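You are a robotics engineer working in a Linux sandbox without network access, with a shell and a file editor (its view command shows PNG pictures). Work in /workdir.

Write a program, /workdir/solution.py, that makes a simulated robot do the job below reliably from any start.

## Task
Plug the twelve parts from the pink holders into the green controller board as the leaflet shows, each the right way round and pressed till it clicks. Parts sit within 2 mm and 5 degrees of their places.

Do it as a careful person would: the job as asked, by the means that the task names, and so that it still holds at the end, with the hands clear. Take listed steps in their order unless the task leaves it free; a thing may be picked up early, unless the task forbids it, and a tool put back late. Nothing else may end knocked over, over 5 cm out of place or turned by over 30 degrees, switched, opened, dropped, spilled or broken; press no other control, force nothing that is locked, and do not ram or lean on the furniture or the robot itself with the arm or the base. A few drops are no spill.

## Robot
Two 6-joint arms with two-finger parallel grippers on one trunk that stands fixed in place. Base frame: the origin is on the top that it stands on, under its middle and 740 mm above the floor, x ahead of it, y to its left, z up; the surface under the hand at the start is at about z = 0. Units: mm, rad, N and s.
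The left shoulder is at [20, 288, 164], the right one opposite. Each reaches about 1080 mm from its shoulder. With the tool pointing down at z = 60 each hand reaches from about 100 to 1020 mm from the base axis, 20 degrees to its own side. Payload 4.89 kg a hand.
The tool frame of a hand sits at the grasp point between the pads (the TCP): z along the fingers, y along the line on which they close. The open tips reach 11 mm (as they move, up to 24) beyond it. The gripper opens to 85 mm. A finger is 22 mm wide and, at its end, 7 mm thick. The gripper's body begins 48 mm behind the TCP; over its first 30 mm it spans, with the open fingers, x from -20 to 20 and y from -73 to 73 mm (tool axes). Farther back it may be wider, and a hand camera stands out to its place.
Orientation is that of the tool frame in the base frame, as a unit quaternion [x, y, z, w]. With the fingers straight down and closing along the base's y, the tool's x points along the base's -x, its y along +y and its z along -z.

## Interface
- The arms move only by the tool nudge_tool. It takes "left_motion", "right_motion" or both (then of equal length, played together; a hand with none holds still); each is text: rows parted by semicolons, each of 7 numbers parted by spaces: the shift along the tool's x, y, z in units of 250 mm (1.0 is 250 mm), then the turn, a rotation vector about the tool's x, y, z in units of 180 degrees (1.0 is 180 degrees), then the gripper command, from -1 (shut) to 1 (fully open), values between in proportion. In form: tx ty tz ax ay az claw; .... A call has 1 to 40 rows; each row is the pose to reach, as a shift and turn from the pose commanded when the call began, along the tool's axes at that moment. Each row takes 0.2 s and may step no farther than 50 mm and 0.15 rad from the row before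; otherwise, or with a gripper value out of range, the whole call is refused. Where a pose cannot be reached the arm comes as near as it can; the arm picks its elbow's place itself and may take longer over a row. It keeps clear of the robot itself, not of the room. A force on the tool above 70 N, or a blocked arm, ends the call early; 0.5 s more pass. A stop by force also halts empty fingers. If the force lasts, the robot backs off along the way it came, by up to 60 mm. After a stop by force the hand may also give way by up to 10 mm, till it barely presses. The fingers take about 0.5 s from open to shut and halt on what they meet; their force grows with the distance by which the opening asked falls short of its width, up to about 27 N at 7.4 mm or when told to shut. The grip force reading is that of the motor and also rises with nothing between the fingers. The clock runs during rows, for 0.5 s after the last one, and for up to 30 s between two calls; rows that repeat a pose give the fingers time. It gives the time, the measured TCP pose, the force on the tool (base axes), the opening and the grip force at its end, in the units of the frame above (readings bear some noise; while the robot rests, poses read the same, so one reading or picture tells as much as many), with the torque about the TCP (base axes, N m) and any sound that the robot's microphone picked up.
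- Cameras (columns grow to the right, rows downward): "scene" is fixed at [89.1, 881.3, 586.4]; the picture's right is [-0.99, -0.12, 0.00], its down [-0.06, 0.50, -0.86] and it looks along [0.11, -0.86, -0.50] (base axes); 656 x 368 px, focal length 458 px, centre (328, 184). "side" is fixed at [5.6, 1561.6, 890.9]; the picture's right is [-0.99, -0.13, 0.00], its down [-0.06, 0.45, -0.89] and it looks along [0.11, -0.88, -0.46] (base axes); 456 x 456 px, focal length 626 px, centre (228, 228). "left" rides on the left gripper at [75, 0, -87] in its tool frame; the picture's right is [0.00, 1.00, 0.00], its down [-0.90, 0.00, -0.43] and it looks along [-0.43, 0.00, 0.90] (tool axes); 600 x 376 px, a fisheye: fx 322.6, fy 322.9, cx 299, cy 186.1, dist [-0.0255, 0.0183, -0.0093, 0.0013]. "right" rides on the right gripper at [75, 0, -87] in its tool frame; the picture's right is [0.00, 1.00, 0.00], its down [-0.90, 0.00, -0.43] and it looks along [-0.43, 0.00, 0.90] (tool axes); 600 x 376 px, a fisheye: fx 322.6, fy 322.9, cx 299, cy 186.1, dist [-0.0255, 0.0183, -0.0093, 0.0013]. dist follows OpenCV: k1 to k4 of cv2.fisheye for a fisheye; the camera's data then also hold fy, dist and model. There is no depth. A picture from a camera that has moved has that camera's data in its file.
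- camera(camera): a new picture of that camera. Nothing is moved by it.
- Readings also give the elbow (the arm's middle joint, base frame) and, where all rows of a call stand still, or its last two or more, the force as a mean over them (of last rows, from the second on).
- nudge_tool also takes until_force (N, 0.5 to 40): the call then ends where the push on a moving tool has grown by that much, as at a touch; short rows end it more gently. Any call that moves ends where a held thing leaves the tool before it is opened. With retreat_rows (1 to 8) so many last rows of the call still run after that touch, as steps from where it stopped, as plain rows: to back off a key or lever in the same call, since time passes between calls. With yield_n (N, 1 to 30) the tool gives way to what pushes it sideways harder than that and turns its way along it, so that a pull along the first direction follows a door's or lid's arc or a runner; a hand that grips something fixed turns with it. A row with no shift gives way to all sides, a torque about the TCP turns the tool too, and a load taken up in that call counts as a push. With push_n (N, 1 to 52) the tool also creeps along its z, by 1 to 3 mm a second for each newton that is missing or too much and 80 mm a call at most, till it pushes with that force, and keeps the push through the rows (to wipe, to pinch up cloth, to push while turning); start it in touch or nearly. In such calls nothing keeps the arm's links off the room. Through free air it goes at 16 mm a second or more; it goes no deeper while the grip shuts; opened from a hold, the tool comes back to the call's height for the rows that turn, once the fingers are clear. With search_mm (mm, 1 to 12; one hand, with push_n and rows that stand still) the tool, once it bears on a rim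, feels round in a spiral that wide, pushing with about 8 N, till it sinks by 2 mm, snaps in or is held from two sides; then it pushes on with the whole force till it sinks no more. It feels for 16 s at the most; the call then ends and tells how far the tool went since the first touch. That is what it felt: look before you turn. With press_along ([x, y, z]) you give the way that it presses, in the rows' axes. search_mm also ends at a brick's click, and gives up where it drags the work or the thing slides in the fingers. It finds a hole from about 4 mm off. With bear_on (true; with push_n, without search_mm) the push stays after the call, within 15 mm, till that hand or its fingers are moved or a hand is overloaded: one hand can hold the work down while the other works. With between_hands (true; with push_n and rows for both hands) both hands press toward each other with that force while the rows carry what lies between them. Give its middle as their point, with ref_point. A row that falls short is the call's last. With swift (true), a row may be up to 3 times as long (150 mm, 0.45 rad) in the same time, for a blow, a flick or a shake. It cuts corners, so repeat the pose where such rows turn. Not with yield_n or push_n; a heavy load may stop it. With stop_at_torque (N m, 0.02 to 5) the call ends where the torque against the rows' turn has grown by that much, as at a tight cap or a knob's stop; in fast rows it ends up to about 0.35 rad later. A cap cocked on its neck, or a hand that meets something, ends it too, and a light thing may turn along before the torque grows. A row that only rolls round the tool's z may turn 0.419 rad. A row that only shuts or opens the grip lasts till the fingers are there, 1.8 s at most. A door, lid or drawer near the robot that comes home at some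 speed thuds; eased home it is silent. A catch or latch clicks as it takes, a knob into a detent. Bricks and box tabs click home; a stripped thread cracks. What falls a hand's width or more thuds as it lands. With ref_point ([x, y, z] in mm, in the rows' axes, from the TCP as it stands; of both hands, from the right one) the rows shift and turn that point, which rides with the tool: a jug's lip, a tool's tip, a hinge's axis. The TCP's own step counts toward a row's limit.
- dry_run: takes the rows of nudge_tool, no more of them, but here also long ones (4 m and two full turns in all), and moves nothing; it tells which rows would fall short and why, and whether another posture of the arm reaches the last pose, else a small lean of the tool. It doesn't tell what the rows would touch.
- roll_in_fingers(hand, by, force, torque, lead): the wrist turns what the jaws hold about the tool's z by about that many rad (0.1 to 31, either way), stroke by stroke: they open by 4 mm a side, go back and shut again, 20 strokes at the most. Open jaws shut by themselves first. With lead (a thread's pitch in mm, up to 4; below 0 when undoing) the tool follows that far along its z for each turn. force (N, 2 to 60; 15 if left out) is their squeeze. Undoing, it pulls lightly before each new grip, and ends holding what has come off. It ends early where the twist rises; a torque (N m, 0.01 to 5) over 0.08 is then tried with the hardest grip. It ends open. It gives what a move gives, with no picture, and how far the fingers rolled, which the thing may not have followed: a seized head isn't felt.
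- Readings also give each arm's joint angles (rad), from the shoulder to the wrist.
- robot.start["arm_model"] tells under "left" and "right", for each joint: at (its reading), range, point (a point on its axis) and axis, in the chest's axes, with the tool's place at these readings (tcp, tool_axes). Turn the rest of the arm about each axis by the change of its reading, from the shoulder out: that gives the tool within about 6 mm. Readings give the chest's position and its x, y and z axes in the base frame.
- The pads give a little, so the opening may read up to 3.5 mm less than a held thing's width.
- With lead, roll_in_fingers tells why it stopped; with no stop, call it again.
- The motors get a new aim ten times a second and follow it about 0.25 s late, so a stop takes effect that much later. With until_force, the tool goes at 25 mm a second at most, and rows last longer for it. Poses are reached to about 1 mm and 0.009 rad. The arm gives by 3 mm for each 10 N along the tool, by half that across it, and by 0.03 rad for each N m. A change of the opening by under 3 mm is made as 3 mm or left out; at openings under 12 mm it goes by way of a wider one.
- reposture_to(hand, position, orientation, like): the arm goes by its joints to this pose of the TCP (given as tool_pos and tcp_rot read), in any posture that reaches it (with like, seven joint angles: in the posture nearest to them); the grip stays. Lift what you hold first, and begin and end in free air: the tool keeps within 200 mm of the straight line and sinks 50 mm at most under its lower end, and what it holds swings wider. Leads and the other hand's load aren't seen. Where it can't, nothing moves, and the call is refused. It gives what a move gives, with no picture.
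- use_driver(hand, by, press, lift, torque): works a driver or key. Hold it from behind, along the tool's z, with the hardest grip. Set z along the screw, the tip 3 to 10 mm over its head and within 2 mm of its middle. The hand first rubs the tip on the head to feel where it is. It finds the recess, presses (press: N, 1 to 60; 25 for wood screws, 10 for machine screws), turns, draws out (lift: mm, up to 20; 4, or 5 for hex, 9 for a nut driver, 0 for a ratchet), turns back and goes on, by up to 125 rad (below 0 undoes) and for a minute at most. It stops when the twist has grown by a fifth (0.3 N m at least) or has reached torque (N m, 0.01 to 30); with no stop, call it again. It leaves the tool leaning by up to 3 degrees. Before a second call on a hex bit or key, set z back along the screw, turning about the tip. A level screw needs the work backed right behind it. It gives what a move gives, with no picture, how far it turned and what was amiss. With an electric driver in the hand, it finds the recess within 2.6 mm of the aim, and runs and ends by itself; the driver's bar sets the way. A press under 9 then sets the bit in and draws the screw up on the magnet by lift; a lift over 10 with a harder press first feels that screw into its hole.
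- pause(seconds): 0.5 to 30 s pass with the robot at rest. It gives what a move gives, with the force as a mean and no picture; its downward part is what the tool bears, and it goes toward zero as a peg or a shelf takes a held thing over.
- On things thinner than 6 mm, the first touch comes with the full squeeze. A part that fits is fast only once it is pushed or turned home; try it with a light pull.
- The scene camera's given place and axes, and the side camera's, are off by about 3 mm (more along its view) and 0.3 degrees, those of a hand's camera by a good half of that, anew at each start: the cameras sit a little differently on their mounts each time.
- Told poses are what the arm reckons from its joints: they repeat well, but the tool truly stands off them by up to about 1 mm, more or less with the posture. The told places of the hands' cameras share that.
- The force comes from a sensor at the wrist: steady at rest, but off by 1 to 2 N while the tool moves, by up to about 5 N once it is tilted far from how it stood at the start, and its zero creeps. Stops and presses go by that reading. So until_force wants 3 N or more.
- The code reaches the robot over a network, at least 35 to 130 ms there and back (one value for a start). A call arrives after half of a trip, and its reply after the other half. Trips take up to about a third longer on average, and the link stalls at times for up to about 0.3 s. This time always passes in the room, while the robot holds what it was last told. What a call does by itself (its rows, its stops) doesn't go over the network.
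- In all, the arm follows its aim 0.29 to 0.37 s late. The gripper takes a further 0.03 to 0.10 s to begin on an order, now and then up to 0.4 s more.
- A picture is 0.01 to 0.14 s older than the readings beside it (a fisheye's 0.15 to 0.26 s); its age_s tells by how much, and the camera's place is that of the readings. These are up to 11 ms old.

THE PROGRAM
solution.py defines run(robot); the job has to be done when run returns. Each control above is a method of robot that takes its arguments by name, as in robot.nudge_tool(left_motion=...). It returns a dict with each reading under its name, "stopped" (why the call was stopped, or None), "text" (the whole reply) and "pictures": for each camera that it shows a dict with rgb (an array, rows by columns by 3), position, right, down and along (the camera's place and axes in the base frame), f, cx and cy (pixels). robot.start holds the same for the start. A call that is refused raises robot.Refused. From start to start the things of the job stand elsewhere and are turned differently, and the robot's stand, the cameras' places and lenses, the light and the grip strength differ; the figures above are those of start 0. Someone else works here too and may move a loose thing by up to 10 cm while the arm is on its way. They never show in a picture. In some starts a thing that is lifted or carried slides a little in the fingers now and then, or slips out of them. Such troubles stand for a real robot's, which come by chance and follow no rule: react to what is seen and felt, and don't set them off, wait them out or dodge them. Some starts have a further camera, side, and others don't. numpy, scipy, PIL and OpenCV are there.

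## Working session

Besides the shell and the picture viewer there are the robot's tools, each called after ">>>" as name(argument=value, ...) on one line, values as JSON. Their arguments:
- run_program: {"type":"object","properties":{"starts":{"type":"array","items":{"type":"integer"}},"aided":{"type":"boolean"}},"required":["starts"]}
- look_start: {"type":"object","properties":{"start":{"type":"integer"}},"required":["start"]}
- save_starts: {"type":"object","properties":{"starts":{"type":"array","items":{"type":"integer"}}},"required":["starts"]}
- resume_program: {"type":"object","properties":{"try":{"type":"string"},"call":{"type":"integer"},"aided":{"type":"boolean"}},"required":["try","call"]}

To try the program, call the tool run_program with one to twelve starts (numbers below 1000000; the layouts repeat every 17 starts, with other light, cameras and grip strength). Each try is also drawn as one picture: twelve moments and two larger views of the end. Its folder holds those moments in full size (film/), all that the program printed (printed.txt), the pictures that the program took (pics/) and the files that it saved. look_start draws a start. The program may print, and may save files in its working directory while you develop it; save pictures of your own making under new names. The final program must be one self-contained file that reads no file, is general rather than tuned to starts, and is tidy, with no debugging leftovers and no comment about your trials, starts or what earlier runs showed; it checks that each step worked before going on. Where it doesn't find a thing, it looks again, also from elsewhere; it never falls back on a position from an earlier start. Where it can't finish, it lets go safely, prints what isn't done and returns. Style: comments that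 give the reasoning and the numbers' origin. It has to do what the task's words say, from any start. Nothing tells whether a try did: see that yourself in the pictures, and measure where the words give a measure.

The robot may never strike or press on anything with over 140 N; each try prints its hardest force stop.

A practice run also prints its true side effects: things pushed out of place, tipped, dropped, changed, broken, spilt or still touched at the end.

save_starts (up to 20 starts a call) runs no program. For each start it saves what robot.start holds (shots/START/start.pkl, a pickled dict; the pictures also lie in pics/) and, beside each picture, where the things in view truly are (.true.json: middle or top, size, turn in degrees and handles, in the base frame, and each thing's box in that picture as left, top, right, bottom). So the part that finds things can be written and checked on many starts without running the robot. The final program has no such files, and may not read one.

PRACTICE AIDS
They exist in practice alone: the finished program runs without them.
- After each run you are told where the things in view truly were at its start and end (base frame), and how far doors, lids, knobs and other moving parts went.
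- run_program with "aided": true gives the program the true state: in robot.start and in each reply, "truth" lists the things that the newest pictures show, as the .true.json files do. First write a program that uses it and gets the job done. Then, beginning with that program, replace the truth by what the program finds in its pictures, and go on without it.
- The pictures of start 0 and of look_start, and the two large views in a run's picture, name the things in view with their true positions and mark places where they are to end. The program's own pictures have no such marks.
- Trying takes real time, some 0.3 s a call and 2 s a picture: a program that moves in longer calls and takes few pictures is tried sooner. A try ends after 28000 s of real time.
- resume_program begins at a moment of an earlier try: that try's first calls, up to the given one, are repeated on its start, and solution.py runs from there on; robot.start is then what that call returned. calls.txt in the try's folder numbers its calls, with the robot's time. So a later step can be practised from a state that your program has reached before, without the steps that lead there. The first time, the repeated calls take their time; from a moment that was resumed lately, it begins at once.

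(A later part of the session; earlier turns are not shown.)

```bash
cd /workdir; cat src/a_geometry.py src/b_body.py
```

```text
"""Plugs twelve parts into the controller board in the leaflet's order.

Lengths are in mm. A pose is a 4 x 4 matrix in the robot's base frame unless its name says otherwise.
"""
import itertools

import cv2
import numpy as np
from scipy import ndimage
from scipy.spatial.transform import Rotation


# ---------------------------------------------------------------- poses and pictures

def pose(rotation=np.eye(3), position=(0, 0, 0)):
    rotation, position = np.asarray(rotation, float), np.asarray(position, float)
    out = np.zeros(np.broadcast_shapes(rotation.shape[:-2], position.shape[:-1]) + (4, 4))
    out[..., :3, :3], out[..., :3, 3], out[..., 3, 3] = rotation, position, 1
    return out


def turn(axis, angle):
    """Rotation matrices about the axis 'x', 'y' or 'z' (rad)."""
    angle = np.asarray(angle, float)
    i, j, k = {'x': (1, 2, 0), 'y': (2, 0, 1), 'z': (0, 1, 2)}[axis]
    out = np.zeros(angle.shape + (3, 3))
    out[..., i, i] = out[..., j, j] = np.cos(angle)
    out[..., j, i], out[..., i, j], out[..., k, k] = np.sin(angle), -np.sin(angle), 1
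    return out


def place(poses, points):
    """The points (n x 3) of a frame in the frame's parent; poses may be a stack."""
    return points @ poses[..., :3, :3].swapaxes(-1, -2) + poses[..., None, :3, 3]


def shifted(poses, by):
    out = np.array(poses)
    out[..., :3, 3] += by
    return out


def nudged(start, step):
    """The pose shifted by step[:3] and turned by step[3:], both in its own axes."""
    return start @ pose(Rotation.from_rotvec(step[3:]).as_matrix(), step[:3])


def offset(start, end):
    """The step with which nudged() leads from start to end."""
    between = inverse(start) @ end
    return np.concatenate([between[..., :3, 3], Rotation.from_matrix(between[..., :3, :3]).as_rotvec()], -1)


def unit(vectors):
    return vectors / (length(vectors)[..., None] + 1e-12)


def length(vectors):
    return np.linalg.norm(vectors, axis=-1)


def wrap(angle, about=0.0):
    return (angle - about + np.pi) % (2 * np.pi) - np.pi + about


def box(low, high):
    return np.array(list(itertools.product(*zip(low, high))), float)


inverse = np.linalg.inv
rad = np.radians
UP = np.array([0.0, 0.0, 1.0])
DOWN = np.diag([-1.0, 1.0, -1.0])      # fingers straight down, closing along y


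def sample(image, pixels):
    """Bilinear values of a float picture at pixels (... x 2)."""
    flat = pixels.reshape(-1, 2).astype(np.float32)
    rows = np.zeros((-(-len(flat) // 1024) * 1024 or 1024, 2), np.float32)      # remap wants a 2-D map
    rows[:len(flat)] = flat
    values = cv2.remap(image, rows.reshape(-1, 1024, 2), None, cv2.INTER_LINEAR, borderMode=cv2.BORDER_REPLICATE)
    return values.reshape((-1,) + image.shape[2:])[:len(flat)].reshape(pixels.shape[:-1] + image.shape[2:])


class View:
    """A picture with its camera; `clear` marks the pixels that the robot itself doesn't cover."""

    def __init__(self, picture, mount=None):
        self.rgb = picture['rgb'].astype(np.float32)
        self.smooth = cv2.GaussianBlur(self.rgb, (0, 0), 0.7)
        axes = np.array([picture['right'], picture['down'], picture['along']], float).T
        self.told = pose(Rotation.from_matrix(axes).as_matrix(), picture['position'])
        self.mount = np.zeros(6) if mount is None else mount      # shared by all views of one camera
        self.focal = np.array([picture['f'], picture.get('fy', picture['f'])])
        self.centre = np.array([picture['cx'], picture['cy']])
        self.dist = picture.get('dist')
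        self.clear = np.ones(self.rgb.shape[:2], np.uint8)

    @property
    def pose(self):
        return nudged(self.told, self.mount)

    @property
    def eye(self):
        return self.pose[:3, 3]

    def lens(self, points):
        """Pixels of points given in the camera's frame."""
        if self.dist is None:
            return self.focal * points[..., :2] / np.maximum(points[..., 2:], 1e-3) + self.centre
        radius = np.hypot(points[..., 0], points[..., 1]) + 1e-9
        angle = np.minimum(np.arctan2(radius, points[..., 2]), 1.5)
        bent = angle * np.polyval(np.r_[self.dist[::-1], 1], angle * angle)
        return self.focal * points[..., :2] * (bent / radius)[..., None] + self.centre

    def project(self, points):
        camera = self.pose
        return self.lens((points - camera[:3, 3]) @ camera[:3, :3])

    def rays(self, pixels):
        """Unit directions of pixels in the base frame."""
        flat = (pixels - self.centre) / self.focal
        if self.dist is None:
            local = unit(np.concatenate([flat, np.ones_like(flat[..., :1])], -1))
        else:
            bent = angle = length(flat)[..., None]
            for _ in range(3):
                angle = bent / np.polyval(np.r_[self.dist[::-1], 1], angle * angle)
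            local = np.concatenate([unit(flat) * np.sin(angle), np.cos(angle)], -1)
        return local @ self.pose[:3, :3].T

    def shows(self, pixels):
        height, width = self.clear.shape
        column, row = np.rint(pixels[..., 0]).astype(int), np.rint(pixels[..., 1]).astype(int)
        inside = (column > 0) & (column < width - 1) & (row > 0) & (row < height - 1)
        return inside & (self.clear[row.clip(0, height - 1), column.clip(0, width - 1)] > 0)

    def cover(self, points, margin=0):
        """Marks the convex hull of the points as hidden."""
        hull = cv2.convexHull(np.rint(self.project(points)).astype(np.int32))
        cv2.fillConvexPoly(self.clear, hull, 0)
        if margin:
            cv2.polylines(self.clear, [hull], True, 0, 2 * margin)


# ---------------------------------------------------------------- the robot's body

SIDES = {'left': 1, 'right': -1}
# From arm_model: where the arms stand, their link lengths, and the offsets of the wrist.
SHOULDER = np.array([60.0, 420.0, 164.0])
UPPER_ARM, FOREARM, WRIST_ASIDE, WRIST_AHEAD, WRIST_TO_TCP = 425.0, 392.0, 134.0, 100.0, 242.0
# The joints' ranges, narrowed to keep the wrist off the column, and to keep off the straight elbow and the
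# straight wrist, where rows of tool poses no longer determine the joints.
JOINT_RANGE = np.array([[-2.9, 2.9], [-1.6, 1.9], [0.3, 2.75], [-1.1, 4.7], [0.4, 2.74], [-3.0, 3.0]])
CAMERA = pose(turn('y', rad(-25.5)) @ turn('z', rad(90)), (75, 0, -87))      # in the tool frame


def arm_frames(side, joints):
    """The tool's poses, and the arm's shoulder, elbow, forearm end and sideways direction."""
    q = np.moveaxis(np.asarray(joints, float), -1, 0)
    heading = turn('z', -side * q[0])
    ahead, inward = heading[..., 0], -side * heading[..., 1]

    def link(reach, angle):
        return reach * (ahead * np.sin(angle)[..., None] + UP * np.cos(angle)[..., None])

    pitch = q[1] + q[2] - q[3]
    shoulder = SHOULDER * (1, side, 1) + 0 * ahead
    elbow = shoulder + link(UPPER_ARM, q[1])
    end = elbow + link(FOREARM, q[1] + q[2])
    wrist = end + WRIST_ASIDE * inward + link(WRIST_AHEAD, pitch + np.pi / 2)
    axes = heading @ turn('y', pitch) @ turn('x', side * (q[4] - np.pi / 2)) @ turn('z', side * q[5]) @ DOWN
    return pose(axes, wrist + WRIST_TO_TCP * axes[..., 2]), shoulder, elbow, end, inward


def tool_at(side, joints):
    return arm_frames(side, joints)[0]


def joints_for(side, tools):
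    """Joint angles for tool poses in the posture that the arms start in; NaN where out of reach."""
    wrist = tools[..., :3, 3] - WRIST_TO_TCP * tools[..., :3, 2] - SHOULDER * (1, side, 1)
    radius = np.hypot(wrist[..., 0], wrist[..., 1])
    with np.errstate(invalid='ignore', divide='ignore'):
        heading = np.arctan2(wrist[..., 1], wrist[..., 0]) + side * np.arcsin(WRIST_ASIDE / radius)
        m = turn('z', -heading) @ tools[..., :3, :3] @ DOWN
        pitch = np.arctan2(m[..., 0, 2], m[..., 2, 2])
        x = np.sqrt(radius ** 2 - WRIST_ASIDE ** 2) - WRIST_AHEAD * np.cos(pitch)
        z = wrist[..., 2] + WRIST_AHEAD * np.sin(pitch)
        elbow = np.arccos((x * x + z * z - UPPER_ARM ** 2 - FOREARM ** 2) / (2 * UPPER_ARM * FOREARM))
        lift = np.arctan2(x, z) - np.arctan2(FOREARM * np.sin(elbow), UPPER_ARM + FOREARM * np.cos(elbow))
        return np.stack([wrap(-side * heading), lift, elbow, wrap(lift + elbow - pitch, 1.8),
                         np.pi / 2 - side * np.arcsin(m[..., 1, 2].clip(-1, 1)),
                         side * np.arctan2(m[..., 1, 0], m[..., 1, 1])], -1)


# Balls that cover the hand (tool frame: x, y, z, radius): body, finger links, camera, and the box opposite it.
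HAND_BALLS = np.array([[0, 0, -150, 44], [0, 0, -118, 44], [0, 0, -82, 42], [0, 48, -72, 27], [0, -48, -72, 27],
                       [0, 28, -35, 26], [0, -28, -35, 26], [0, 0, 2, 22],
                       [80, 0, -98, 22], [52, 0, -112, 16], [-38, 0, -99, 30]], float)
# Balls per link and their radius: column, shoulder, upper arm, elbow, forearm, three wrist links.
LINK_BALLS = ((5, 68), (4, 62), (9, 53), (4, 58), (10, 41), (5, 42), (4, 42), (3, 42))
BALL_RADII = np.concatenate([np.full(count, radius) for count, radius in LINK_BALLS] + [HAND_BALLS[:, 3]])
BALL_LINKS = np.concatenate([np.full(count, i) for i, (count, _) in enumerate(LINK_BALLS)] + [[8] * len(HAND_BALLS)])
# Between its own parts the robot keeps more room than their shapes need; dry_run shows by how much.
KEEP_RADII = BALL_RADII + np.r_[24, 28, 18, 18, 16, 22, 22, 30, 10, 38, 24, 12, 10, 10, 6, 6, 10, 20, 20, 24, 34, 60,
                                4, 4, 4, 4, 4, 5, 7, 10, 15, 23, [3] * 12, 0, 3, 4, 7, 7, 16, 16, -10, 0, 2, -3]
# Links that can meet within one arm: wrist and hand against column to upper arm, and hand against forearm.
OWN_PAIRS = np.nonzero((BALL_LINKS[:, None] >= 6) & (BALL_LINKS <= 2) | (BALL_LINKS[:, None] == 8) & (BALL_LINKS == 4))
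# The pole between the arms: foot, bracket and the shaft that leans back.
POLE_BALLS = np.array([[-10, 0, 20, 56], [-10, 0, 60, 52]] + [[x, 0, 100, 36] for x in (-80, -40, 0, 25, 45)]
                      + [[-10 - 0.24 * z, 0, 100 + z, 28] for z in range(0, 900, 30)], float)


def arm_balls(side, joints):
    tool, shoulder, elbow, end, inward = arm_frames(side, joints)
    along = tool[..., :3, 2]
    wrist = tool[..., :3, 3] - WRIST_TO_TCP * along
    links = ((shoulder - 155 * UP, shoulder + 20 * UP), (shoulder + 45 * inward, shoulder + 158 * inward),
             (0.9 * shoulder + 0.1 * elbow + 138 * inward, 0.1 * shoulder + 0.9 * elbow + 138 * inward),
             (elbow + 27 * inward, elbow + 150 * inward), (0.9 * elbow + 0.1 * end + 7 * inward, end + 7 * inward),
             (end - 13 * inward, end + 127 * inward), (1.1 * (end + WRIST_ASIDE * inward) - 0.1 * wrist, wrist),
             (wrist - 20 * along, wrist + 60 * along))
    balls = [np.linspace(a, b, count, axis=-2) for (a, b), (count, _) in zip(links, LINK_BALLS)]
    return np.concatenate(balls + [place(tool, HAND_BALLS[:, :3])], -2)


def tip_reach(gap):
    """How far the fingertips stand beyond the TCP: they swing on links 57 mm long (11 mm open, 24.5 shut)."""
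    return np.sqrt(57.1 ** 2 - (gap / 2 - 4.9) ** 2) - 32.4


def finger_blocks(gap):
    """Corners of convex blocks that cover the fingers and their links, in the tool frame."""
    tip, half = tip_reach(gap), gap / 2
    outlines = ((11, [(half, tip), (half + 7.5, tip), (half + 14, tip - 34), (half, tip - 38)]),
                (14, [(half + 1, tip - 38), (half + 14, tip - 33), (half + 32, tip - 47), (half + 32, tip - 58),
                      (half + 1, tip - 52)]),
                (20, [(half + 1, tip - 42), (half + 32, tip - 52), (70, -70), (70, -95), (5, -80)]))
    return [np.array([(x, sign * y, z) for x in (-width, width) for y, z in outline], float)
            for sign in (-1, 1) for width, outline in outlines] + [box((-38, -38, -100), (38, 38, -88))]


def hand_points(gap):
    """Points on the hand's surface, 4 mm apart on the fingertips and coarser further back."""
    tip, half = tip_reach(gap), gap / 2
    points = [(x, sign * (half + out), tip - back) for sign in (-1, 1) for x in np.linspace(-11, 11, 7)
              for out, back in ((0, 0), (3.7, 0), (7.5, 0))]
    points += [(x, sign * (half + out), tip - back) for sign in (-1, 1) for x in (-11, 0, 11)
               for back in (4, 9, 15, 22, 29, 36) for out in (0, 7.5 + 0.19 * back)]
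    points += [(x, sign * (half + out), tip - back) for sign in (-1, 1) for x in (-17, 0, 17)
               for out, back in ((2, 45), (22, 41), (32, 48), (16, 58), (32, 60))]
    points += [(x, y, z) for x in (-20, 20) for y in np.linspace(-70, 70, 9) for z in (-55, -75, -92)]
    points += [(38 * np.cos(a), 38 * np.sin(a), z) for a in np.arange(12) * np.pi / 6 for z in (-72, -100, -130)]
    points += [(x, y, z) for y in (-15, 0, 15) for x, z in ((62, -92), (87, -80), (98, -103), (-54, -79), (-54, -120))]
    return np.array(points, float)
```

```bash
cd /workdir; cat src/c_motion.py
```

```text
# ---------------------------------------------------------------- keeping clear, and moving

class Trouble(Exception):
    """A step didn't work out; the caller looks again and tries anew."""


class Grid:
    """Square cells over the part of the bench that the arms can reach; rows run along x."""
    LOW, HIGH = np.array([-150.0, -1200.0]), np.array([950.0, 1000.0])

    def __init__(self, cell):
        self.cell = cell
        self.shape = tuple(((self.HIGH - self.LOW) / cell).astype(int))

    def index(self, points):
        cells = np.rint((points[..., :2] - self.LOW) / self.cell).astype(int)
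        return cells[..., 0].clip(0, self.shape[0] - 1), cells[..., 1].clip(0, self.shape[1] - 1)

    def points(self, height=0.0):
        x, y = np.indices(self.shape) * self.cell + self.LOW[:, None, None]
        return np.stack([x, y, np.full(self.shape, height)], -1)

    def fill(self, image, points, value):
        """Paints the convex hull of the points."""
        corners = np.rint((points[:, 1::-1] - self.LOW[::-1]) / self.cell * 16).astype(np.int32)
        cv2.fillConvexPoly(image, cv2.convexHull(corners), float(value), shift=4)
        return image


def disc(radius):
    return cv2.getStructuringElement(cv2.MORPH_ELLIPSE, (2 * int(radius) + 1,) * 2)


FINE, COARSE = Grid(1.0), Grid(10.0)
LEAFLET_HEIGHT = 275.0


class Room:
    """What the arms must keep off: two walls, tall things on the bench, and low things under the fingers."""

    def __init__(self, back_wall, right_wall, tall):
        self.back_wall, self.right_wall = back_wall, right_wall
        levels = np.arange(50) * COARSE.cell
        self.distance = ndimage.distance_transform_edt(levels >= tall[..., None]) * COARSE.cell - COARSE.cell / 2
        self.near = self.wary = self.far = np.full(FINE.shape, 60.0, np.float32)

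    def set_heights(self, heights, possible):
        """Fingers at work must stay over `near` and had better stay over `wary`; in the air they stay over `far`."""
        self.near = cv2.dilate(heights, disc(1))
        self.wary = cv2.dilate(np.maximum(heights, possible), disc(4))
        self.far = cv2.dilate(self.wary, np.ones((17, 17), np.uint8)) + 12

    def clearance(self, balls):
        cells = (balls - np.r_[Grid.LOW, 0]) / COARSE.cell
        things = ndimage.map_coordinates(self.distance, np.moveaxis(cells, -1, 0), order=1, mode='nearest')
        walls = np.minimum(self.back_wall - balls[..., 0], balls[..., 1] - self.right_wall)
        arm = np.minimum(np.minimum(things, walls) - 15, np.where(BALL_LINKS < 8, balls[..., 2] - 50, np.inf))
        # The column can't move, and the fingers are checked by their own points.
        return (arm - BALL_RADII + np.where(BALL_LINKS == 8, 10, 0))[..., BALL_LINKS > 0].min(-1)


def ball_gap(balls, radii, others, other_radii):
    squares = (balls ** 2).sum(-1)[..., None] + (others ** 2).sum(-1) - 2 * balls @ others.T
    return (np.sqrt(squares.clip(0)) - radii[:, None] - other_radii).min((-1, -2))


ROW_SHIFT, ROW_TURN = 42.0, 0.135      # a little under the 50 mm and 0.15 rad that a row may take


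class Arm:
    def __init__(self, cell, name):
        self.cell, self.name, self.side = cell, name, SIDES[name]
        self.opening = 85.0                # as commanded
        self.load = np.zeros((0, 3))       # points of what it holds, in the tool frame
        self.mount = np.zeros(6)           # how far its camera sits off the told pose
        self.cast = None                   # its camera's colour cast
        self.frame = None                  # a view with the fingers open, which tells what they cover

    def reading(self, key):
        return np.array(self.cell.readings[f'{self.name}_{key}'], float)

    @property
    def other(self):
        return next(arm for arm in self.cell.arms if arm is not self)

    @property
    def tool(self):
        return pose(Rotation.from_quat(self.reading('tcp_rot')).as_matrix(), self.reading('tool_pos'))

    @property
    def joints(self):
        return np.delete(self.reading('joint angles'), 2)      # the third reading is a joint that this arm lacks

    @property
    def gap(self):
        return float(self.reading('finger_gap'))

    def own_clearance(self, joints):
        """Room to spare (below 0: none) towards the joints' ends, the room, the pole and the arm itself."""
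        valid = np.isfinite(joints).all(-1) & (joints > JOINT_RANGE[:, 0]).all(-1) & (joints < JOINT_RANGE[:, 1]).all(-1)
        out = np.full(valid.shape, -1000.0)
        if valid.any():
            balls = arm_balls(self.side, joints[valid])
            a, b = OWN_PAIRS
            own = (length(balls[:, a] - balls[:, b]) - KEEP_RADII[a] - KEEP_RADII[b]).min(-1)
            pole = ball_gap(balls, KEEP_RADII, POLE_BALLS[:, :3], POLE_BALLS[:, 3] + 6)
            # With the wrist over the column the first joint would have to jump.
            wrist = length(balls[:, BALL_LINKS == 6][:, -1, :2] - SHOULDER[:2] * (1, self.side)) - WRIST_ASIDE - 25
            out[valid] = np.min([own, pole, wrist, self.cell.room.clearance(balls)], 0)
        return out

    def clearance_to_other(self, joints, other_joints=None):
        others = arm_balls(-self.side, self.other.joints if other_joints is None else other_joints)
        return ball_gap(arm_balls(self.side, joints), KEEP_RADII, others, KEEP_RADII)

    def air_clearance(self, joints):
        """Room to spare for a way through the air, with the fingers and their load well over the bench."""
        points = place(tool_at(self.side, joints), np.r_[hand_points(self.gap), self.load])
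        over = (points[..., 2] - self.cell.room.far[FINE.index(points)]).min(-1)
        return np.min([over, self.own_clearance(joints), self.clearance_to_other(joints)], 0)

    def route(self, goal):
        """Joint waypoints to the goal: straight if that is free, else by way of one or two drawn at random."""
        start = self.joints
        ends = np.minimum(self.air_clearance(np.array([start, goal])), 0) - 1

        def between(a, b):
            return np.linspace(a, b, int(np.abs(b - a).max() / 0.035) + 2)

        def free(a, b):
            # Near an end that is itself tight, the way may be as tight as that end.
            way = between(a, b)
            floor = np.minimum(ends[0] + 40 * length(way - start), ends[1] + 40 * length(way - goal)).clip(max=0)
            return all((self.air_clearance(way[part]) >= floor[part]).all()
                       for part in (slice(2, None, 5), slice(None)) if len(way[part]))

        if free(start, goal):
            return [goal]
        raised = [[q for q in joints_for(self.side, shifted(np.array([tool_at(self.side, end)] * 4),
                                                            np.outer((30, 70, 140, 240), UP)))
                   if np.isfinite(q).all()] for end in (start, goal)]
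        for a, b in zip(*raised):
            if free(start, a) and free(a, b) and free(b, goal):
                return [a, b, goal]
        random = self.cell.random
        from_start, from_goal = [[start]], [[goal]]
        for spread in (0.15, 0.3, 0.45, 0.6, 0.8):
            vias = np.linspace(start, goal, 150) + random.normal(0, spread, (150, 6)) * (1, 0.7, 0.7, 1, 0.5, 0.7)
            vias = vias[self.air_clearance(vias) > 5]
            vias = vias[np.argsort(length(vias - start) + length(vias - goal))][:40]
            for via in raised[0] + raised[1] + list(vias):
                joined = []
                for tree in (from_start, from_goal):
                    nearest = sorted(tree, key=lambda way: length(way[-1] - via) + 0.3 * len(way))[:3]
                    way = next((way + [via] for way in nearest if free(way[-1], via)), None)
                    if way:
                        tree.append(way)
                        joined.append(way)
                if len(joined) == 2:
                    return joined[0][1:] + joined[1][-2::-1]
            raised = [[], []]
        raise Trouble(f'no free way for the {self.name} arm')

    def play(self, tools, **options):
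        """One call that runs through the tool poses."""
        steps = offset(self.tool, np.array(tools)) / (250, 250, 250, np.pi, np.pi, np.pi)
        claw = np.clip(self.opening / 42.5 - 1, -1, 1)
        rows = '; '.join(' '.join(f'{value:.6f}' for value in (*step, claw)) for step in steps)
        return self.cell.act(self.cell.robot.nudge_tool, **{self.name + '_motion': rows}, **options)

    def check_arrival(self, goal, reply):
        miss = offset(goal, self.tool)
        if reply['stopped'] or length(miss[:3]) > 4 or length(miss[3:]) > 0.04:
            raise Trouble(f"the {self.name} hand stopped {length(miss[:3]):.0f} mm short ({reply['stopped']})")

    def go_joints(self, goal):
        """Moves through the air, evenly in the joints, and comes to rest."""
        corners = [self.joints] + self.route(goal)
        dense = np.concatenate([np.linspace(a, b, 200) for a, b in zip(corners, corners[1:])])
        tools = tool_at(self.side, dense)
        steps = offset(tools[:-1], tools[1:])
        effort = np.max([length(steps[:, :3]) / ROW_SHIFT, length(steps[:, 3:]) / ROW_TURN,
                         np.abs(np.diff(dense, axis=0)).max(1) / 0.2], 0)
        spent = np.r_[0, np.cumsum(effort)]
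        # Each corner is a row of its own, and is held for one more so that the lagging arm doesn't cut it.
        marks = spent[::200].tolist() + [spent[-1]]
        stops = np.concatenate([np.r_[np.linspace(a, b, int(b - a) + 2)[1:], b] for a, b in zip(marks, marks[1:])])
        rows = tool_at(self.side, np.stack([np.interp(stops, spent, angles) for angles in dense.T], -1))
        for chunk in np.array_split(rows, -(-len(rows) // 20)):      # short calls turn by less than half a turn
            self.check_arrival(chunk[-1], self.play(chunk))

    def go(self, tool):
        goal = joints_for(self.side, tool)
        if not np.isfinite(goal).all():
            raise Trouble(f'out of reach for the {self.name} arm')
        self.go_joints(goal)

    def slide(self, goal, step=20.0, **options):
        """Moves the tool along a straight line."""
        way = offset(self.tool, goal)
        count = int(max(length(way[:3]) / step, length(way[3:]) / 0.08)) + 1
        return self.play([nudged(self.tool, way * min(i / count, 1)) for i in range(1, count + 2)], **options)

    def set_opening(self, opening):
        self.opening = opening
        self.play([self.tool] * 3)

    def view(self, picture):
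        view = View(picture, self.mount)
        view.arm = self
        self.cell.mask_robot(view)
        for block in finger_blocks(self.gap):
            view.cover(place(self.tool, block), 4)
        self.cast = balance(view, self.cast)
        return view

    def look(self):
        return self.view(self.cell.robot.camera(camera=self.name)['pictures'][self.name])


# Out of the way: leaning back with the hand high over the shoulder, or upright and turned so that the
# shoulder's housing leaves the bench beside the column free.
PARKS = np.array([[heading, lift, elbow, lift + elbow, np.pi / 2, 0] for heading, lift, elbow in
                  ((0, -0.45, 1.1), (0.7, -0.1, 0.6), (1.5, 0, 0.5), (-0.7, -0.3, 0.9), (-1.5, 0, 0.5))])


class Cell:
    """The robot with its two arms in its room."""

    def __init__(self, robot):
        self.robot, self.readings = robot, robot.start
        self.random = np.random.default_rng(0)
        self.arms = [Arm(self, name) for name in SIDES]
        # Until the bench has been seen, the walls count as just beyond the arms, and all of the bench beyond
        # the sweep of the shoulders as leaflet.
        balls = np.concatenate([arm_balls(arm.side, arm.joints) for arm in self.arms])
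        radii = np.tile(BALL_RADII, 2)
        self.room = Room((balls[:, 0] + radii).max() + 20, (balls[:, 1] - radii).min() - 30,
                         np.where(COARSE.points()[..., 0] > 320, LEAFLET_HEIGHT, 0))

    def act(self, control, **arguments):
        try:
            self.readings = control(**arguments)
        except self.robot.Refused as refusal:
            raise Trouble(f'refused: {refusal}') from None
        return self.readings

    def mask_robot(self, view):
        balls = [np.c_[arm_balls(arm.side, arm.joints), BALL_RADII + 6] for arm in self.arms]
        balls = np.concatenate([part[(BALL_LINKS < 8) | (length(part[-3, :3] - view.eye) > 40)] for part in balls])
        around = unit(np.array(list(itertools.product((-1, -0.4, 0.4, 1), repeat=3))))
        camera = view.pose
        for *centre, radius in np.r_[balls, POLE_BALLS]:
            if unit(centre - camera[:3, 3]) @ camera[:3, 2] > 0.2 and length(centre - camera[:3, 3]) > 1.5 * radius:
                view.cover(centre + radius * around)

    def parks_for(self, arm, joints):
        """For each pose of the arm (first axis) and each park of the other: whether the two keep clear."""
        return np.stack([(arm.clearance_to_other(joints, park) > 0) & (arm.other.own_clearance(park[None])[0] > 0)
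                         for park in PARKS], -1)

    def make_way(self, arm, joints):
        """Parks the other arm so that this one can take all these joint angles."""
        fits = self.parks_for(arm, joints).all(0)
        other = arm.other
        if any(np.abs(other.joints - park).max() < 0.1 for park in PARKS[fits]):
            return
        if not fits.any():
            raise Trouble('the arms would meet')
        park = PARKS[fits.argmax()]
        try:
            if other.clearance_to_other(park[None])[0] < 0:
                raise Trouble('the park is taken')
            other.go_joints(park)
        except Trouble:
            arm.go_joints(PARKS[0])
            other.go_joints(park)
```

```bash
cd /workdir; cat src/d_bench.py src/e_board.py src/g_looking.py
```

```text
# ---------------------------------------------------------------- the bench as a whole

# Colours are compared as (log red/green, log blue/green, log brightness): shade changes only the last.
WOOD, PINK = np.array([0.23, -0.34, 4.75]), np.array([0.30, 0.04, 5.0])


def log_colours(rgb):
    logs = np.log(rgb + 4)
    return np.stack([logs[..., 0] - logs[..., 1], logs[..., 2] - logs[..., 1], logs.mean(-1)], -1)


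def is_wood(colours):
    """Wood's hue, at the strength that its grain allows; the walls have less than half of it."""
    strength = colours[..., :2] @ WOOD[:2] / (WOOD[:2] @ WOOD[:2])
    return (strength > 0.66) & (strength < 1.5) & (length(colours[..., :2] - strength[..., None] * WOOD[:2]) < 0.09)


def is_pink(colours):
    return (length(colours[..., :2] - PINK[:2]) < 0.13) & (colours[..., 2] > 4.2)


def is_green(colours):
    return (colours[..., 0] < -0.15) & (colours[..., 1] < 0.0)


def regions(mask, least=0):
    """The connected parts of a mask with at least so many cells, largest first."""
    count, labels, stats, _ = cv2.connectedComponentsWithStats(mask.astype(np.uint8), connectivity=4)
    sizes = stats[:, cv2.CC_STAT_AREA]
    return [labels == i for i in sorted(range(1, count), key=lambda i: -sizes[i]) if sizes[i] >= least]


def opened(mask, radius):
    return cv2.morphologyEx(mask.astype(np.uint8), cv2.MORPH_OPEN, disc(radius)) > 0


def closed(mask, radius):
    return cv2.morphologyEx(mask.astype(np.uint8), cv2.MORPH_CLOSE, disc(radius)) > 0


# As measured in pictures: the green board and the steel plate under it (half sizes and height), and a holder.
BOARD_TOP, BOARD_HALF, PLATE_HALF = 13.2, np.array([120.0, 80.0]), np.array([132.0, 86.0])
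PLATE_TOP = 6.0
HOLDER_TOP, HOLDER_HALF = 10.0, np.array([85.0, 62.5])
MAP = Grid(4.0)


class Bench:
    """What all pictures so far show of the bench, cell by cell."""

    def __init__(self):
        self.seen, self.wood, self.pink, self.green = np.zeros((4,) + MAP.shape)
        self.board = None
        self.holders = []

    def add(self, view):
        for height, test, count in ((0, is_wood, self.wood), (HOLDER_TOP, is_pink, self.pink),
                                    (BOARD_TOP, is_green, self.green)):
            points = MAP.points(height)
            pixels = view.project(points)
            # Near and steep views count most.
            weight = view.shows(pixels) * (unit(view.eye - points)[..., 2] > 0.4) * (400 / length(view.eye - points)) ** 4
            count += weight * test(sample(view.colours, pixels))
        self.seen += weight

    def rectangles(self, count, half):
        """Poses of the patches of one colour that are about as large as the rectangle, the likest first."""
        found = []
        for region in regions(opened(closed(count > 0.5 * self.seen, 3), 6), 2 * half.prod() / MAP.cell ** 2):
            centre, size, angle = cv2.minAreaRect(MAP.points()[region][:, :2].astype(np.float32))
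            misfit = np.abs(np.sort(size) / np.sort(2 * half) - 1).max()
            if misfit < 0.25:
                found.append((misfit, pose(turn('z', rad(angle + 90 * (size[0] < size[1]))), (*centre, 0))))
        return [where for _, where in sorted(found, key=lambda entry: entry[0])]

    def footprint(self, where, half, grid=MAP):
        return grid.fill(np.zeros(grid.shape, np.uint8), place(where, box((*-half, 0), (*half, 0))), 1) > 0

    def update(self):
        """Sorts the cells into bare bench (with the board, the holders and small things) and the rest."""
        self.holders = self.rectangles(self.pink, HOLDER_HALF)
        flat = opened(self.wood > 0.1 * self.seen, 1)
        for where, half in [(where, HOLDER_HALF) for where in self.holders] + [(self.board, PLATE_HALF)]:
            if where is not None:
                flat |= self.footprint(where, half + 8)
        flat = regions(closed(flat, 2))[0]
        self.flat = ~opened(~flat, 7)      # what is less than 60 mm across is taken for a part

    def room(self):
        """The walls stand where the wood ends. Behind the board, what isn't bench counts as leaflet."""
        x, y = MAP.points()[:, 0, 0], MAP.points()[0, :, 1]
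        back_wall = x[self.flat.sum(1) > 80 / MAP.cell].max()
        right_wall = y[self.flat.sum(0) > 120 / MAP.cell].min()
        behind = 320 if self.board is None else self.board[0, 3] + 60
        # A leaflet leans back by 32 degrees from its lower edge; 1.8 is a little steeper than that.
        depth = np.cumsum(~self.flat & (x > behind)[:, None], 0) * MAP.cell
        tall = np.where(self.flat, 0, np.minimum(1.8 * depth, LEAFLET_HEIGHT))
        return Room(back_wall, right_wall, ndimage.maximum_filter(tall, 3)[MAP.index(COARSE.points())])


def balance(view, cast=None):
    """Gives the view its colours, with the camera's cast and exposure taken out by way of the wood.

    Returns the cast, for later views of that camera that may show little wood.
    """
    colours = log_colours(view.smooth)
    some = colours[::4, ::4][view.clear[::4, ::4] > 0]
    if cast is None:
        cast = np.zeros(3)
        for _ in range(3):
            wood = some[is_wood(some - cast)]
            if len(wood) > 200:
                cast = np.median(wood, 0) - WOOD
    wood = some[is_wood(some - cast)]
    exposure = np.median(wood[:, 2]) - WOOD[2] if len(wood) > 500 else cast[2]
    view.colours = (colours - (cast[0], cast[1], exposure)).astype(np.float32)
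    return cast


# ---------------------------------------------------------------- the board

def rectangle(width, depth, x=0.0, y=0.0, cut=0.0):
    """Corners, anticlockwise; `cut` takes off the corner at -x, -y, as the keys do."""
    w, d = width / 2, depth / 2
    corners = [(w, -d), (w, d), (-w, d)] + ([(-w, cut - d), (cut - w, -d)] if cut else [(-w, -d)])
    return np.array(corners) + (x, y)


def circle(diameter, x=0.0, y=0.0, count=24, flat=None):
    """A polygon, anticlockwise; `flat` cuts it off that far below its middle."""
    half = 0.0 if flat is None else np.arccos(2 * flat / diameter)
    angles = np.linspace(half, 2 * np.pi - half, count + 1)[:count + (flat is not None)] - np.pi / 2
    return diameter / 2 * np.c_[np.cos(angles), np.sin(angles)] + (x, y)


def outward(outline):
    sides = unit(np.roll(outline, -1, 0) - outline)
    return np.c_[sides[:, 1], -sides[:, 0]]


def grown(outline, by):
    normals = outward(outline)
    before = np.roll(normals, 1, 0)
    return outline + by * (normals + before) / (1 + (normals * before).sum(1))[:, None]


def at_height(outline, z):
    return np.c_[outline, np.full(len(outline), z)]


def spread(start, end, spacing):
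    """Points along a line, the ends left out."""
    count = max(1, round(length(end - start) / spacing))
    return start + (end - start) * (np.arange(count)[:, None] + 0.5) / count


# The plugs' outlines: the sockets' openings as measured in pictures, less the 0.3 mm of play on each side.
PLUGS = {'radio': rectangle(14, 26, cut=5.5), 'cpu': rectangle(28, 24, cut=5.5), 'display': rectangle(32, 20, cut=5.5),
         'buzzer': circle(18, count=9, flat=5.6), 'tilt': rectangle(16, 16, cut=5.5),
         'motor': rectangle(16, 22, cut=5.5), 'fuse': rectangle(24, 3.2), 'relay': rectangle(23, 11, cut=4.2),
         'terminal': rectangle(18, 9, cut=3.4)}
# The sockets in the leaflet's order, in the board's frame (x to the right of its print, y up).
SOCKETS = [('radio', -87, 53), ('cpu', -29, 53), ('display', 29, 53), ('buzzer', 87, 53), ('tilt', -29, 3),
           ('knob', 29, 3), ('motor', -87, 3), ('motor', 87, 3), ('fuse', -29, -47), ('relay', 29, -47),
           ('terminal', -87, -47), ('terminal', 87, -47)]
RIM_TOP, PLAY, RIM_WIDTH = 20.1, 0.3, 2.5
SHAFT_TOP = 29.0      # the knob has no socket: it goes on a shaft that stands on a grey block of the rims' height


def rim_edges():
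    """Points along both edges of the rims' tops, the directions in which the white ends, and their sockets."""
    points, normals, owners = [], [], []
    for index, (kind, x, y) in enumerate(SOCKETS):
        rings = ([(rectangle(17, 17), 1)] if kind == 'knob' else
                 [(grown(PLUGS[kind], PLAY), -1), (grown(PLUGS[kind], PLAY + RIM_WIDTH), 1)])
        for outline, sign in rings:
            corners = at_height(outline + (x, y), RIM_TOP)
            for start, end, normal in zip(corners, np.roll(corners, -1, 0), at_height(outward(outline), 0)):
                line = spread(start, end, 3.0)
                points += list(line)
                normals += [sign * normal] * len(line)
                owners += [index] * len(line)
    return np.array(points), np.array(normals), np.array(owners)


RIM_POINTS, RIM_NORMALS, RIM_OWNERS = rim_edges()


def across(view, points, tangents):
    """The points' pixels, and the unit normals in the picture of the edges that run through them."""
    pixels, further = view.project(np.array([points, points + 0.1 * tangents]))
    along = unit(further - pixels)
    return pixels, np.c_[along[:, 1], -along[:, 0]]


def find_edges(view, pixels, normals, reach, step_of):
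    """Looks along each normal for an edge within `reach` pixels, the strong and near rather than others.

    step_of turns the changes of colour along the way into the strength of the edge that is wanted.
    Returns how far off the edges are, and how clear (0 to 1).
    """
    offsets = np.arange(-np.ceil(reach) - 1.5, np.ceil(reach) + 1.6, 0.5)
    lines = pixels[:, None] + offsets[:, None] * normals[:, None]
    beside = normals[:, None, ::-1] * (1, -1)
    colours = sample(view.smooth, np.array([lines - beside, lines, lines + beside])).mean(0)
    strength = step_of((colours[:, 4:] - colours[:, :-4]) / (colours[:, 2:-2].mean(-1, keepdims=True) + 40))
    before, here, after, offsets = strength[:, :-2], strength[:, 1:-1], strength[:, 2:], offsets[3:-3]
    clarity = np.where((here >= before) & (here > after), here.clip(0) ** 2 / (here ** 2 + 0.12 ** 2), 0)
    best = np.arange(len(pixels)), (np.sqrt(here.clip(0)) * clarity * np.exp(-(offsets / reach) ** 2)).argmax(1)
    fraction = (after - before)[best] / np.maximum((4 * (2 * here - before - after))[best], 1e-6)
    return offsets[best[1]] + fraction.clip(-0.25, 0.25), clarity[best]


def fit_edges(values, spreads, match, reaches):
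    """Adjusts values so that a model's edges fall on the pictures'; a priori they are 0 +- spreads.

    match(values, reach) finds the edges. It returns a function that gives the model's distances from them
    for other values, and their weights. Returns the values and the share of edges that fit.
    """
    values, spreads = np.array(values, float), np.asarray(spreads, float)
    deltas = np.diag(np.minimum(spreads, 1) * 1e-3)
    for reach in reaches:
        distances, weights = match(values, reach)
        first = distances(values)
        slopes = np.stack([(distances(values + delta) - first) / delta.sum() for delta in deltas], 1)
        step = np.zeros(len(values))
        for _ in range(4):
            left = first + slopes @ step
            weighted = slopes.T * weights / (1 + (left / (0.3 * reach)) ** 2) ** 2
            step = -np.linalg.solve(weighted @ slopes + np.diag(spreads ** -2), weighted @ first + values / spreads ** 2)
        values += step
    return values, (weights * np.exp(-left ** 2)).sum() / max(len(left), 1)


def match_rims(view, board, points, normals, reach):
    """The rim points that the view shows, each with the line in the picture that it belongs on."""
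    seen = view.shows(view.project(place(board, points)))
    points, tangents = points[seen], np.cross(UP, normals[seen]) @ board[:3, :3].T
    pixels, normals = across(view, place(board, points), tangents)
    normals *= -1      # seen from above, this points away from the white
    offsets, weights = find_edges(view, pixels, normals, reach, lambda change: -change.mean(-1))
    return points, normals, (pixels * normals).sum(1) + offsets, weights


def rough_board(view, guess):
    """Slides and turns the pattern of the rims about the guess, both ways round, till it lies on white."""
    grid = np.stack(np.meshgrid(np.arange(-150, 151), np.arange(-150, 151), RIM_TOP), -1)[:, :, 0]
    pixels = view.project(place(guess, grid))
    white = sample(view.smooth, pixels).min(-1)
    white = (view.shows(pixels) * (white - cv2.blur(white, (9, 9)))).astype(np.float32)
    best = []
    for angle in rad(np.add.outer((0, 180), np.arange(-8, 8.1, 1.0)).ravel()):
        pattern = np.zeros((261, 261), np.float32)
        middles = np.rint((RIM_POINTS - RIM_NORMALS * RIM_WIDTH / 2) @ turn('z', angle).T + 130).astype(int)
        pattern[middles[:, 1], middles[:, 0]] = 1
        _, score, _, (x, y) = cv2.minMaxLoc(cv2.matchTemplate(white, pattern, cv2.TM_CCORR))
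        best.append((score, guess @ pose(turn('z', angle), (x - 20, y - 20, 0))))
    return max(best, key=lambda entry: entry[0])[1]


def fit_board(views, guess, spreads, mounts=(), use=slice(None), reaches=(4, 3, 2, 2, 1.5)):
    """The board's pose from its rims, and the share of them that fit. Also adjusts the camera mounts given.

    spreads: how far the guess may be off in x, y, z and about z.
    """
    def apply(values):
        for mount, part in zip(mounts, values[4:].reshape(-1, 6)):
            mount[:] = part
        return guess @ pose(turn('z', values[3]), values[:3])

    def match(values, reach):
        board = apply(values)
        found = [match_rims(view, board, RIM_POINTS[use], RIM_NORMALS[use], reach) for view in views]

        def distances(trial):
            moved = apply(trial)
            return np.concatenate([(view.project(place(moved, points)) * normals).sum(1) - lines
                                   for view, (points, normals, lines, _) in zip(views, found)])

        # The arm's own errors are the same for all edges of a picture, so that these count as few.
        return distances, np.concatenate([entry[3] for entry in found]) * 0.2

    # The cameras sit about 1.5 mm and 0.17 degrees off their told poses.
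    values, share = fit_edges(np.concatenate([np.zeros(4), *mounts]), [*spreads, *([1.2] * 3 + [0.003] * 3) * len(mounts)],
                              match, reaches)
    return apply(values), share / 0.2


# ---------------------------------------------------------------- choosing where to look from

def hidden_by_balls(eyes, points, balls, radii):
    """For each eye and point: whether one of that eye's balls lies between them."""
    rays = points - eyes[:, None]
    centres = balls - eyes[:, None]
    along = unit(rays) @ centres.swapaxes(1, 2)
    miss = (centres ** 2).sum(-1)[:, None] - along ** 2
    return ((miss < radii ** 2) & (along > 0) & (along < length(rays)[..., None])).any(-1)


def viewpoints(arm, points, distances, tilt, avoid=()):
    """Tool poses from which the arm's camera sees the points, and their costs, the best first.

    Good is: all points in sight, near, about `tilt` off the vertical, a short way for the arm, and from
    another side and with the hand turned otherwise than in the views in `avoid`.
    """
    cell, target = arm.cell, points.mean(0)
    # The target stands above the picture's middle, where the open fingers don't cover it.
    yaw, pitch, above, aside, distance = np.array(list(itertools.product(
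        rad(np.arange(0, 360, 30)), rad([-30, -15, 0, 15, 30, 45]), rad([9, 21]), rad([-28, 0, 28]), distances))).T
    axes = turn('z', yaw) @ turn('y', pitch) @ DOWN
    rays = (axes @ CAMERA[:3, :3] @ turn('x', above) @ turn('y', aside))[..., 2]
    eyes = target - distance[:, None] * rays
    tools = pose(axes, eyes - axes @ CAMERA[:3, 3])
    joints = joints_for(arm.side, tools)
    cost = (3 * np.log(distance / min(distances)) + ((np.arccos(-rays[:, 2]) - tilt) / rad(22)) ** 2
            + 0.5 * length(joints - arm.joints) + 0.5 * pitch ** 2)
    for view in avoid:
        cost += 4 * np.exp(-(length(rays - unit(target - view.eye)) / 0.5) ** 2)
        cost += 4 * np.exp(-(length(axes[..., 1] - view.pose[:3, 0]) / 1.1) ** 2)
    keep = np.nonzero(arm.own_clearance(joints) > 0)[0]
    keep = keep[np.argsort(cost[keep])][:500]
    fingers = place(tools[keep], hand_points(85))
    keep = keep[(fingers[..., 2] > cell.room.far[FINE.index(fingers)]).all(-1)]
    parks = cell.parks_for(arm, joints[keep])
    keep, parks = keep[parks.any(1)], parks[parks.any(1)]
    if not len(keep):
        return []
    balls = np.concatenate([arm_balls(arm.side, joints[keep])[:, BALL_LINKS < 8],
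                            arm_balls(-arm.side, PARKS[parks.argmax(1)]),
                            np.broadcast_to(POLE_BALLS[:, :3], (len(keep), len(POLE_BALLS), 3))], 1)
    radii = np.r_[BALL_RADII[BALL_LINKS < 8], BALL_RADII, POLE_BALLS[:, 3]] + 6
    in_sight = (arm.frame.shows(arm.frame.lens(place(inverse(tools[keep] @ CAMERA), points)))
                & ~hidden_by_balls(eyes[keep], points, balls, radii))
    cost = cost[keep] + 12 * (1 - in_sight.mean(1)) + 0.7 * ~parks[:, 0]
    return [(cost[i], tools[keep[i]]) for i in np.argsort(cost)[:5] if in_sight[i].mean() > 0.4]
```

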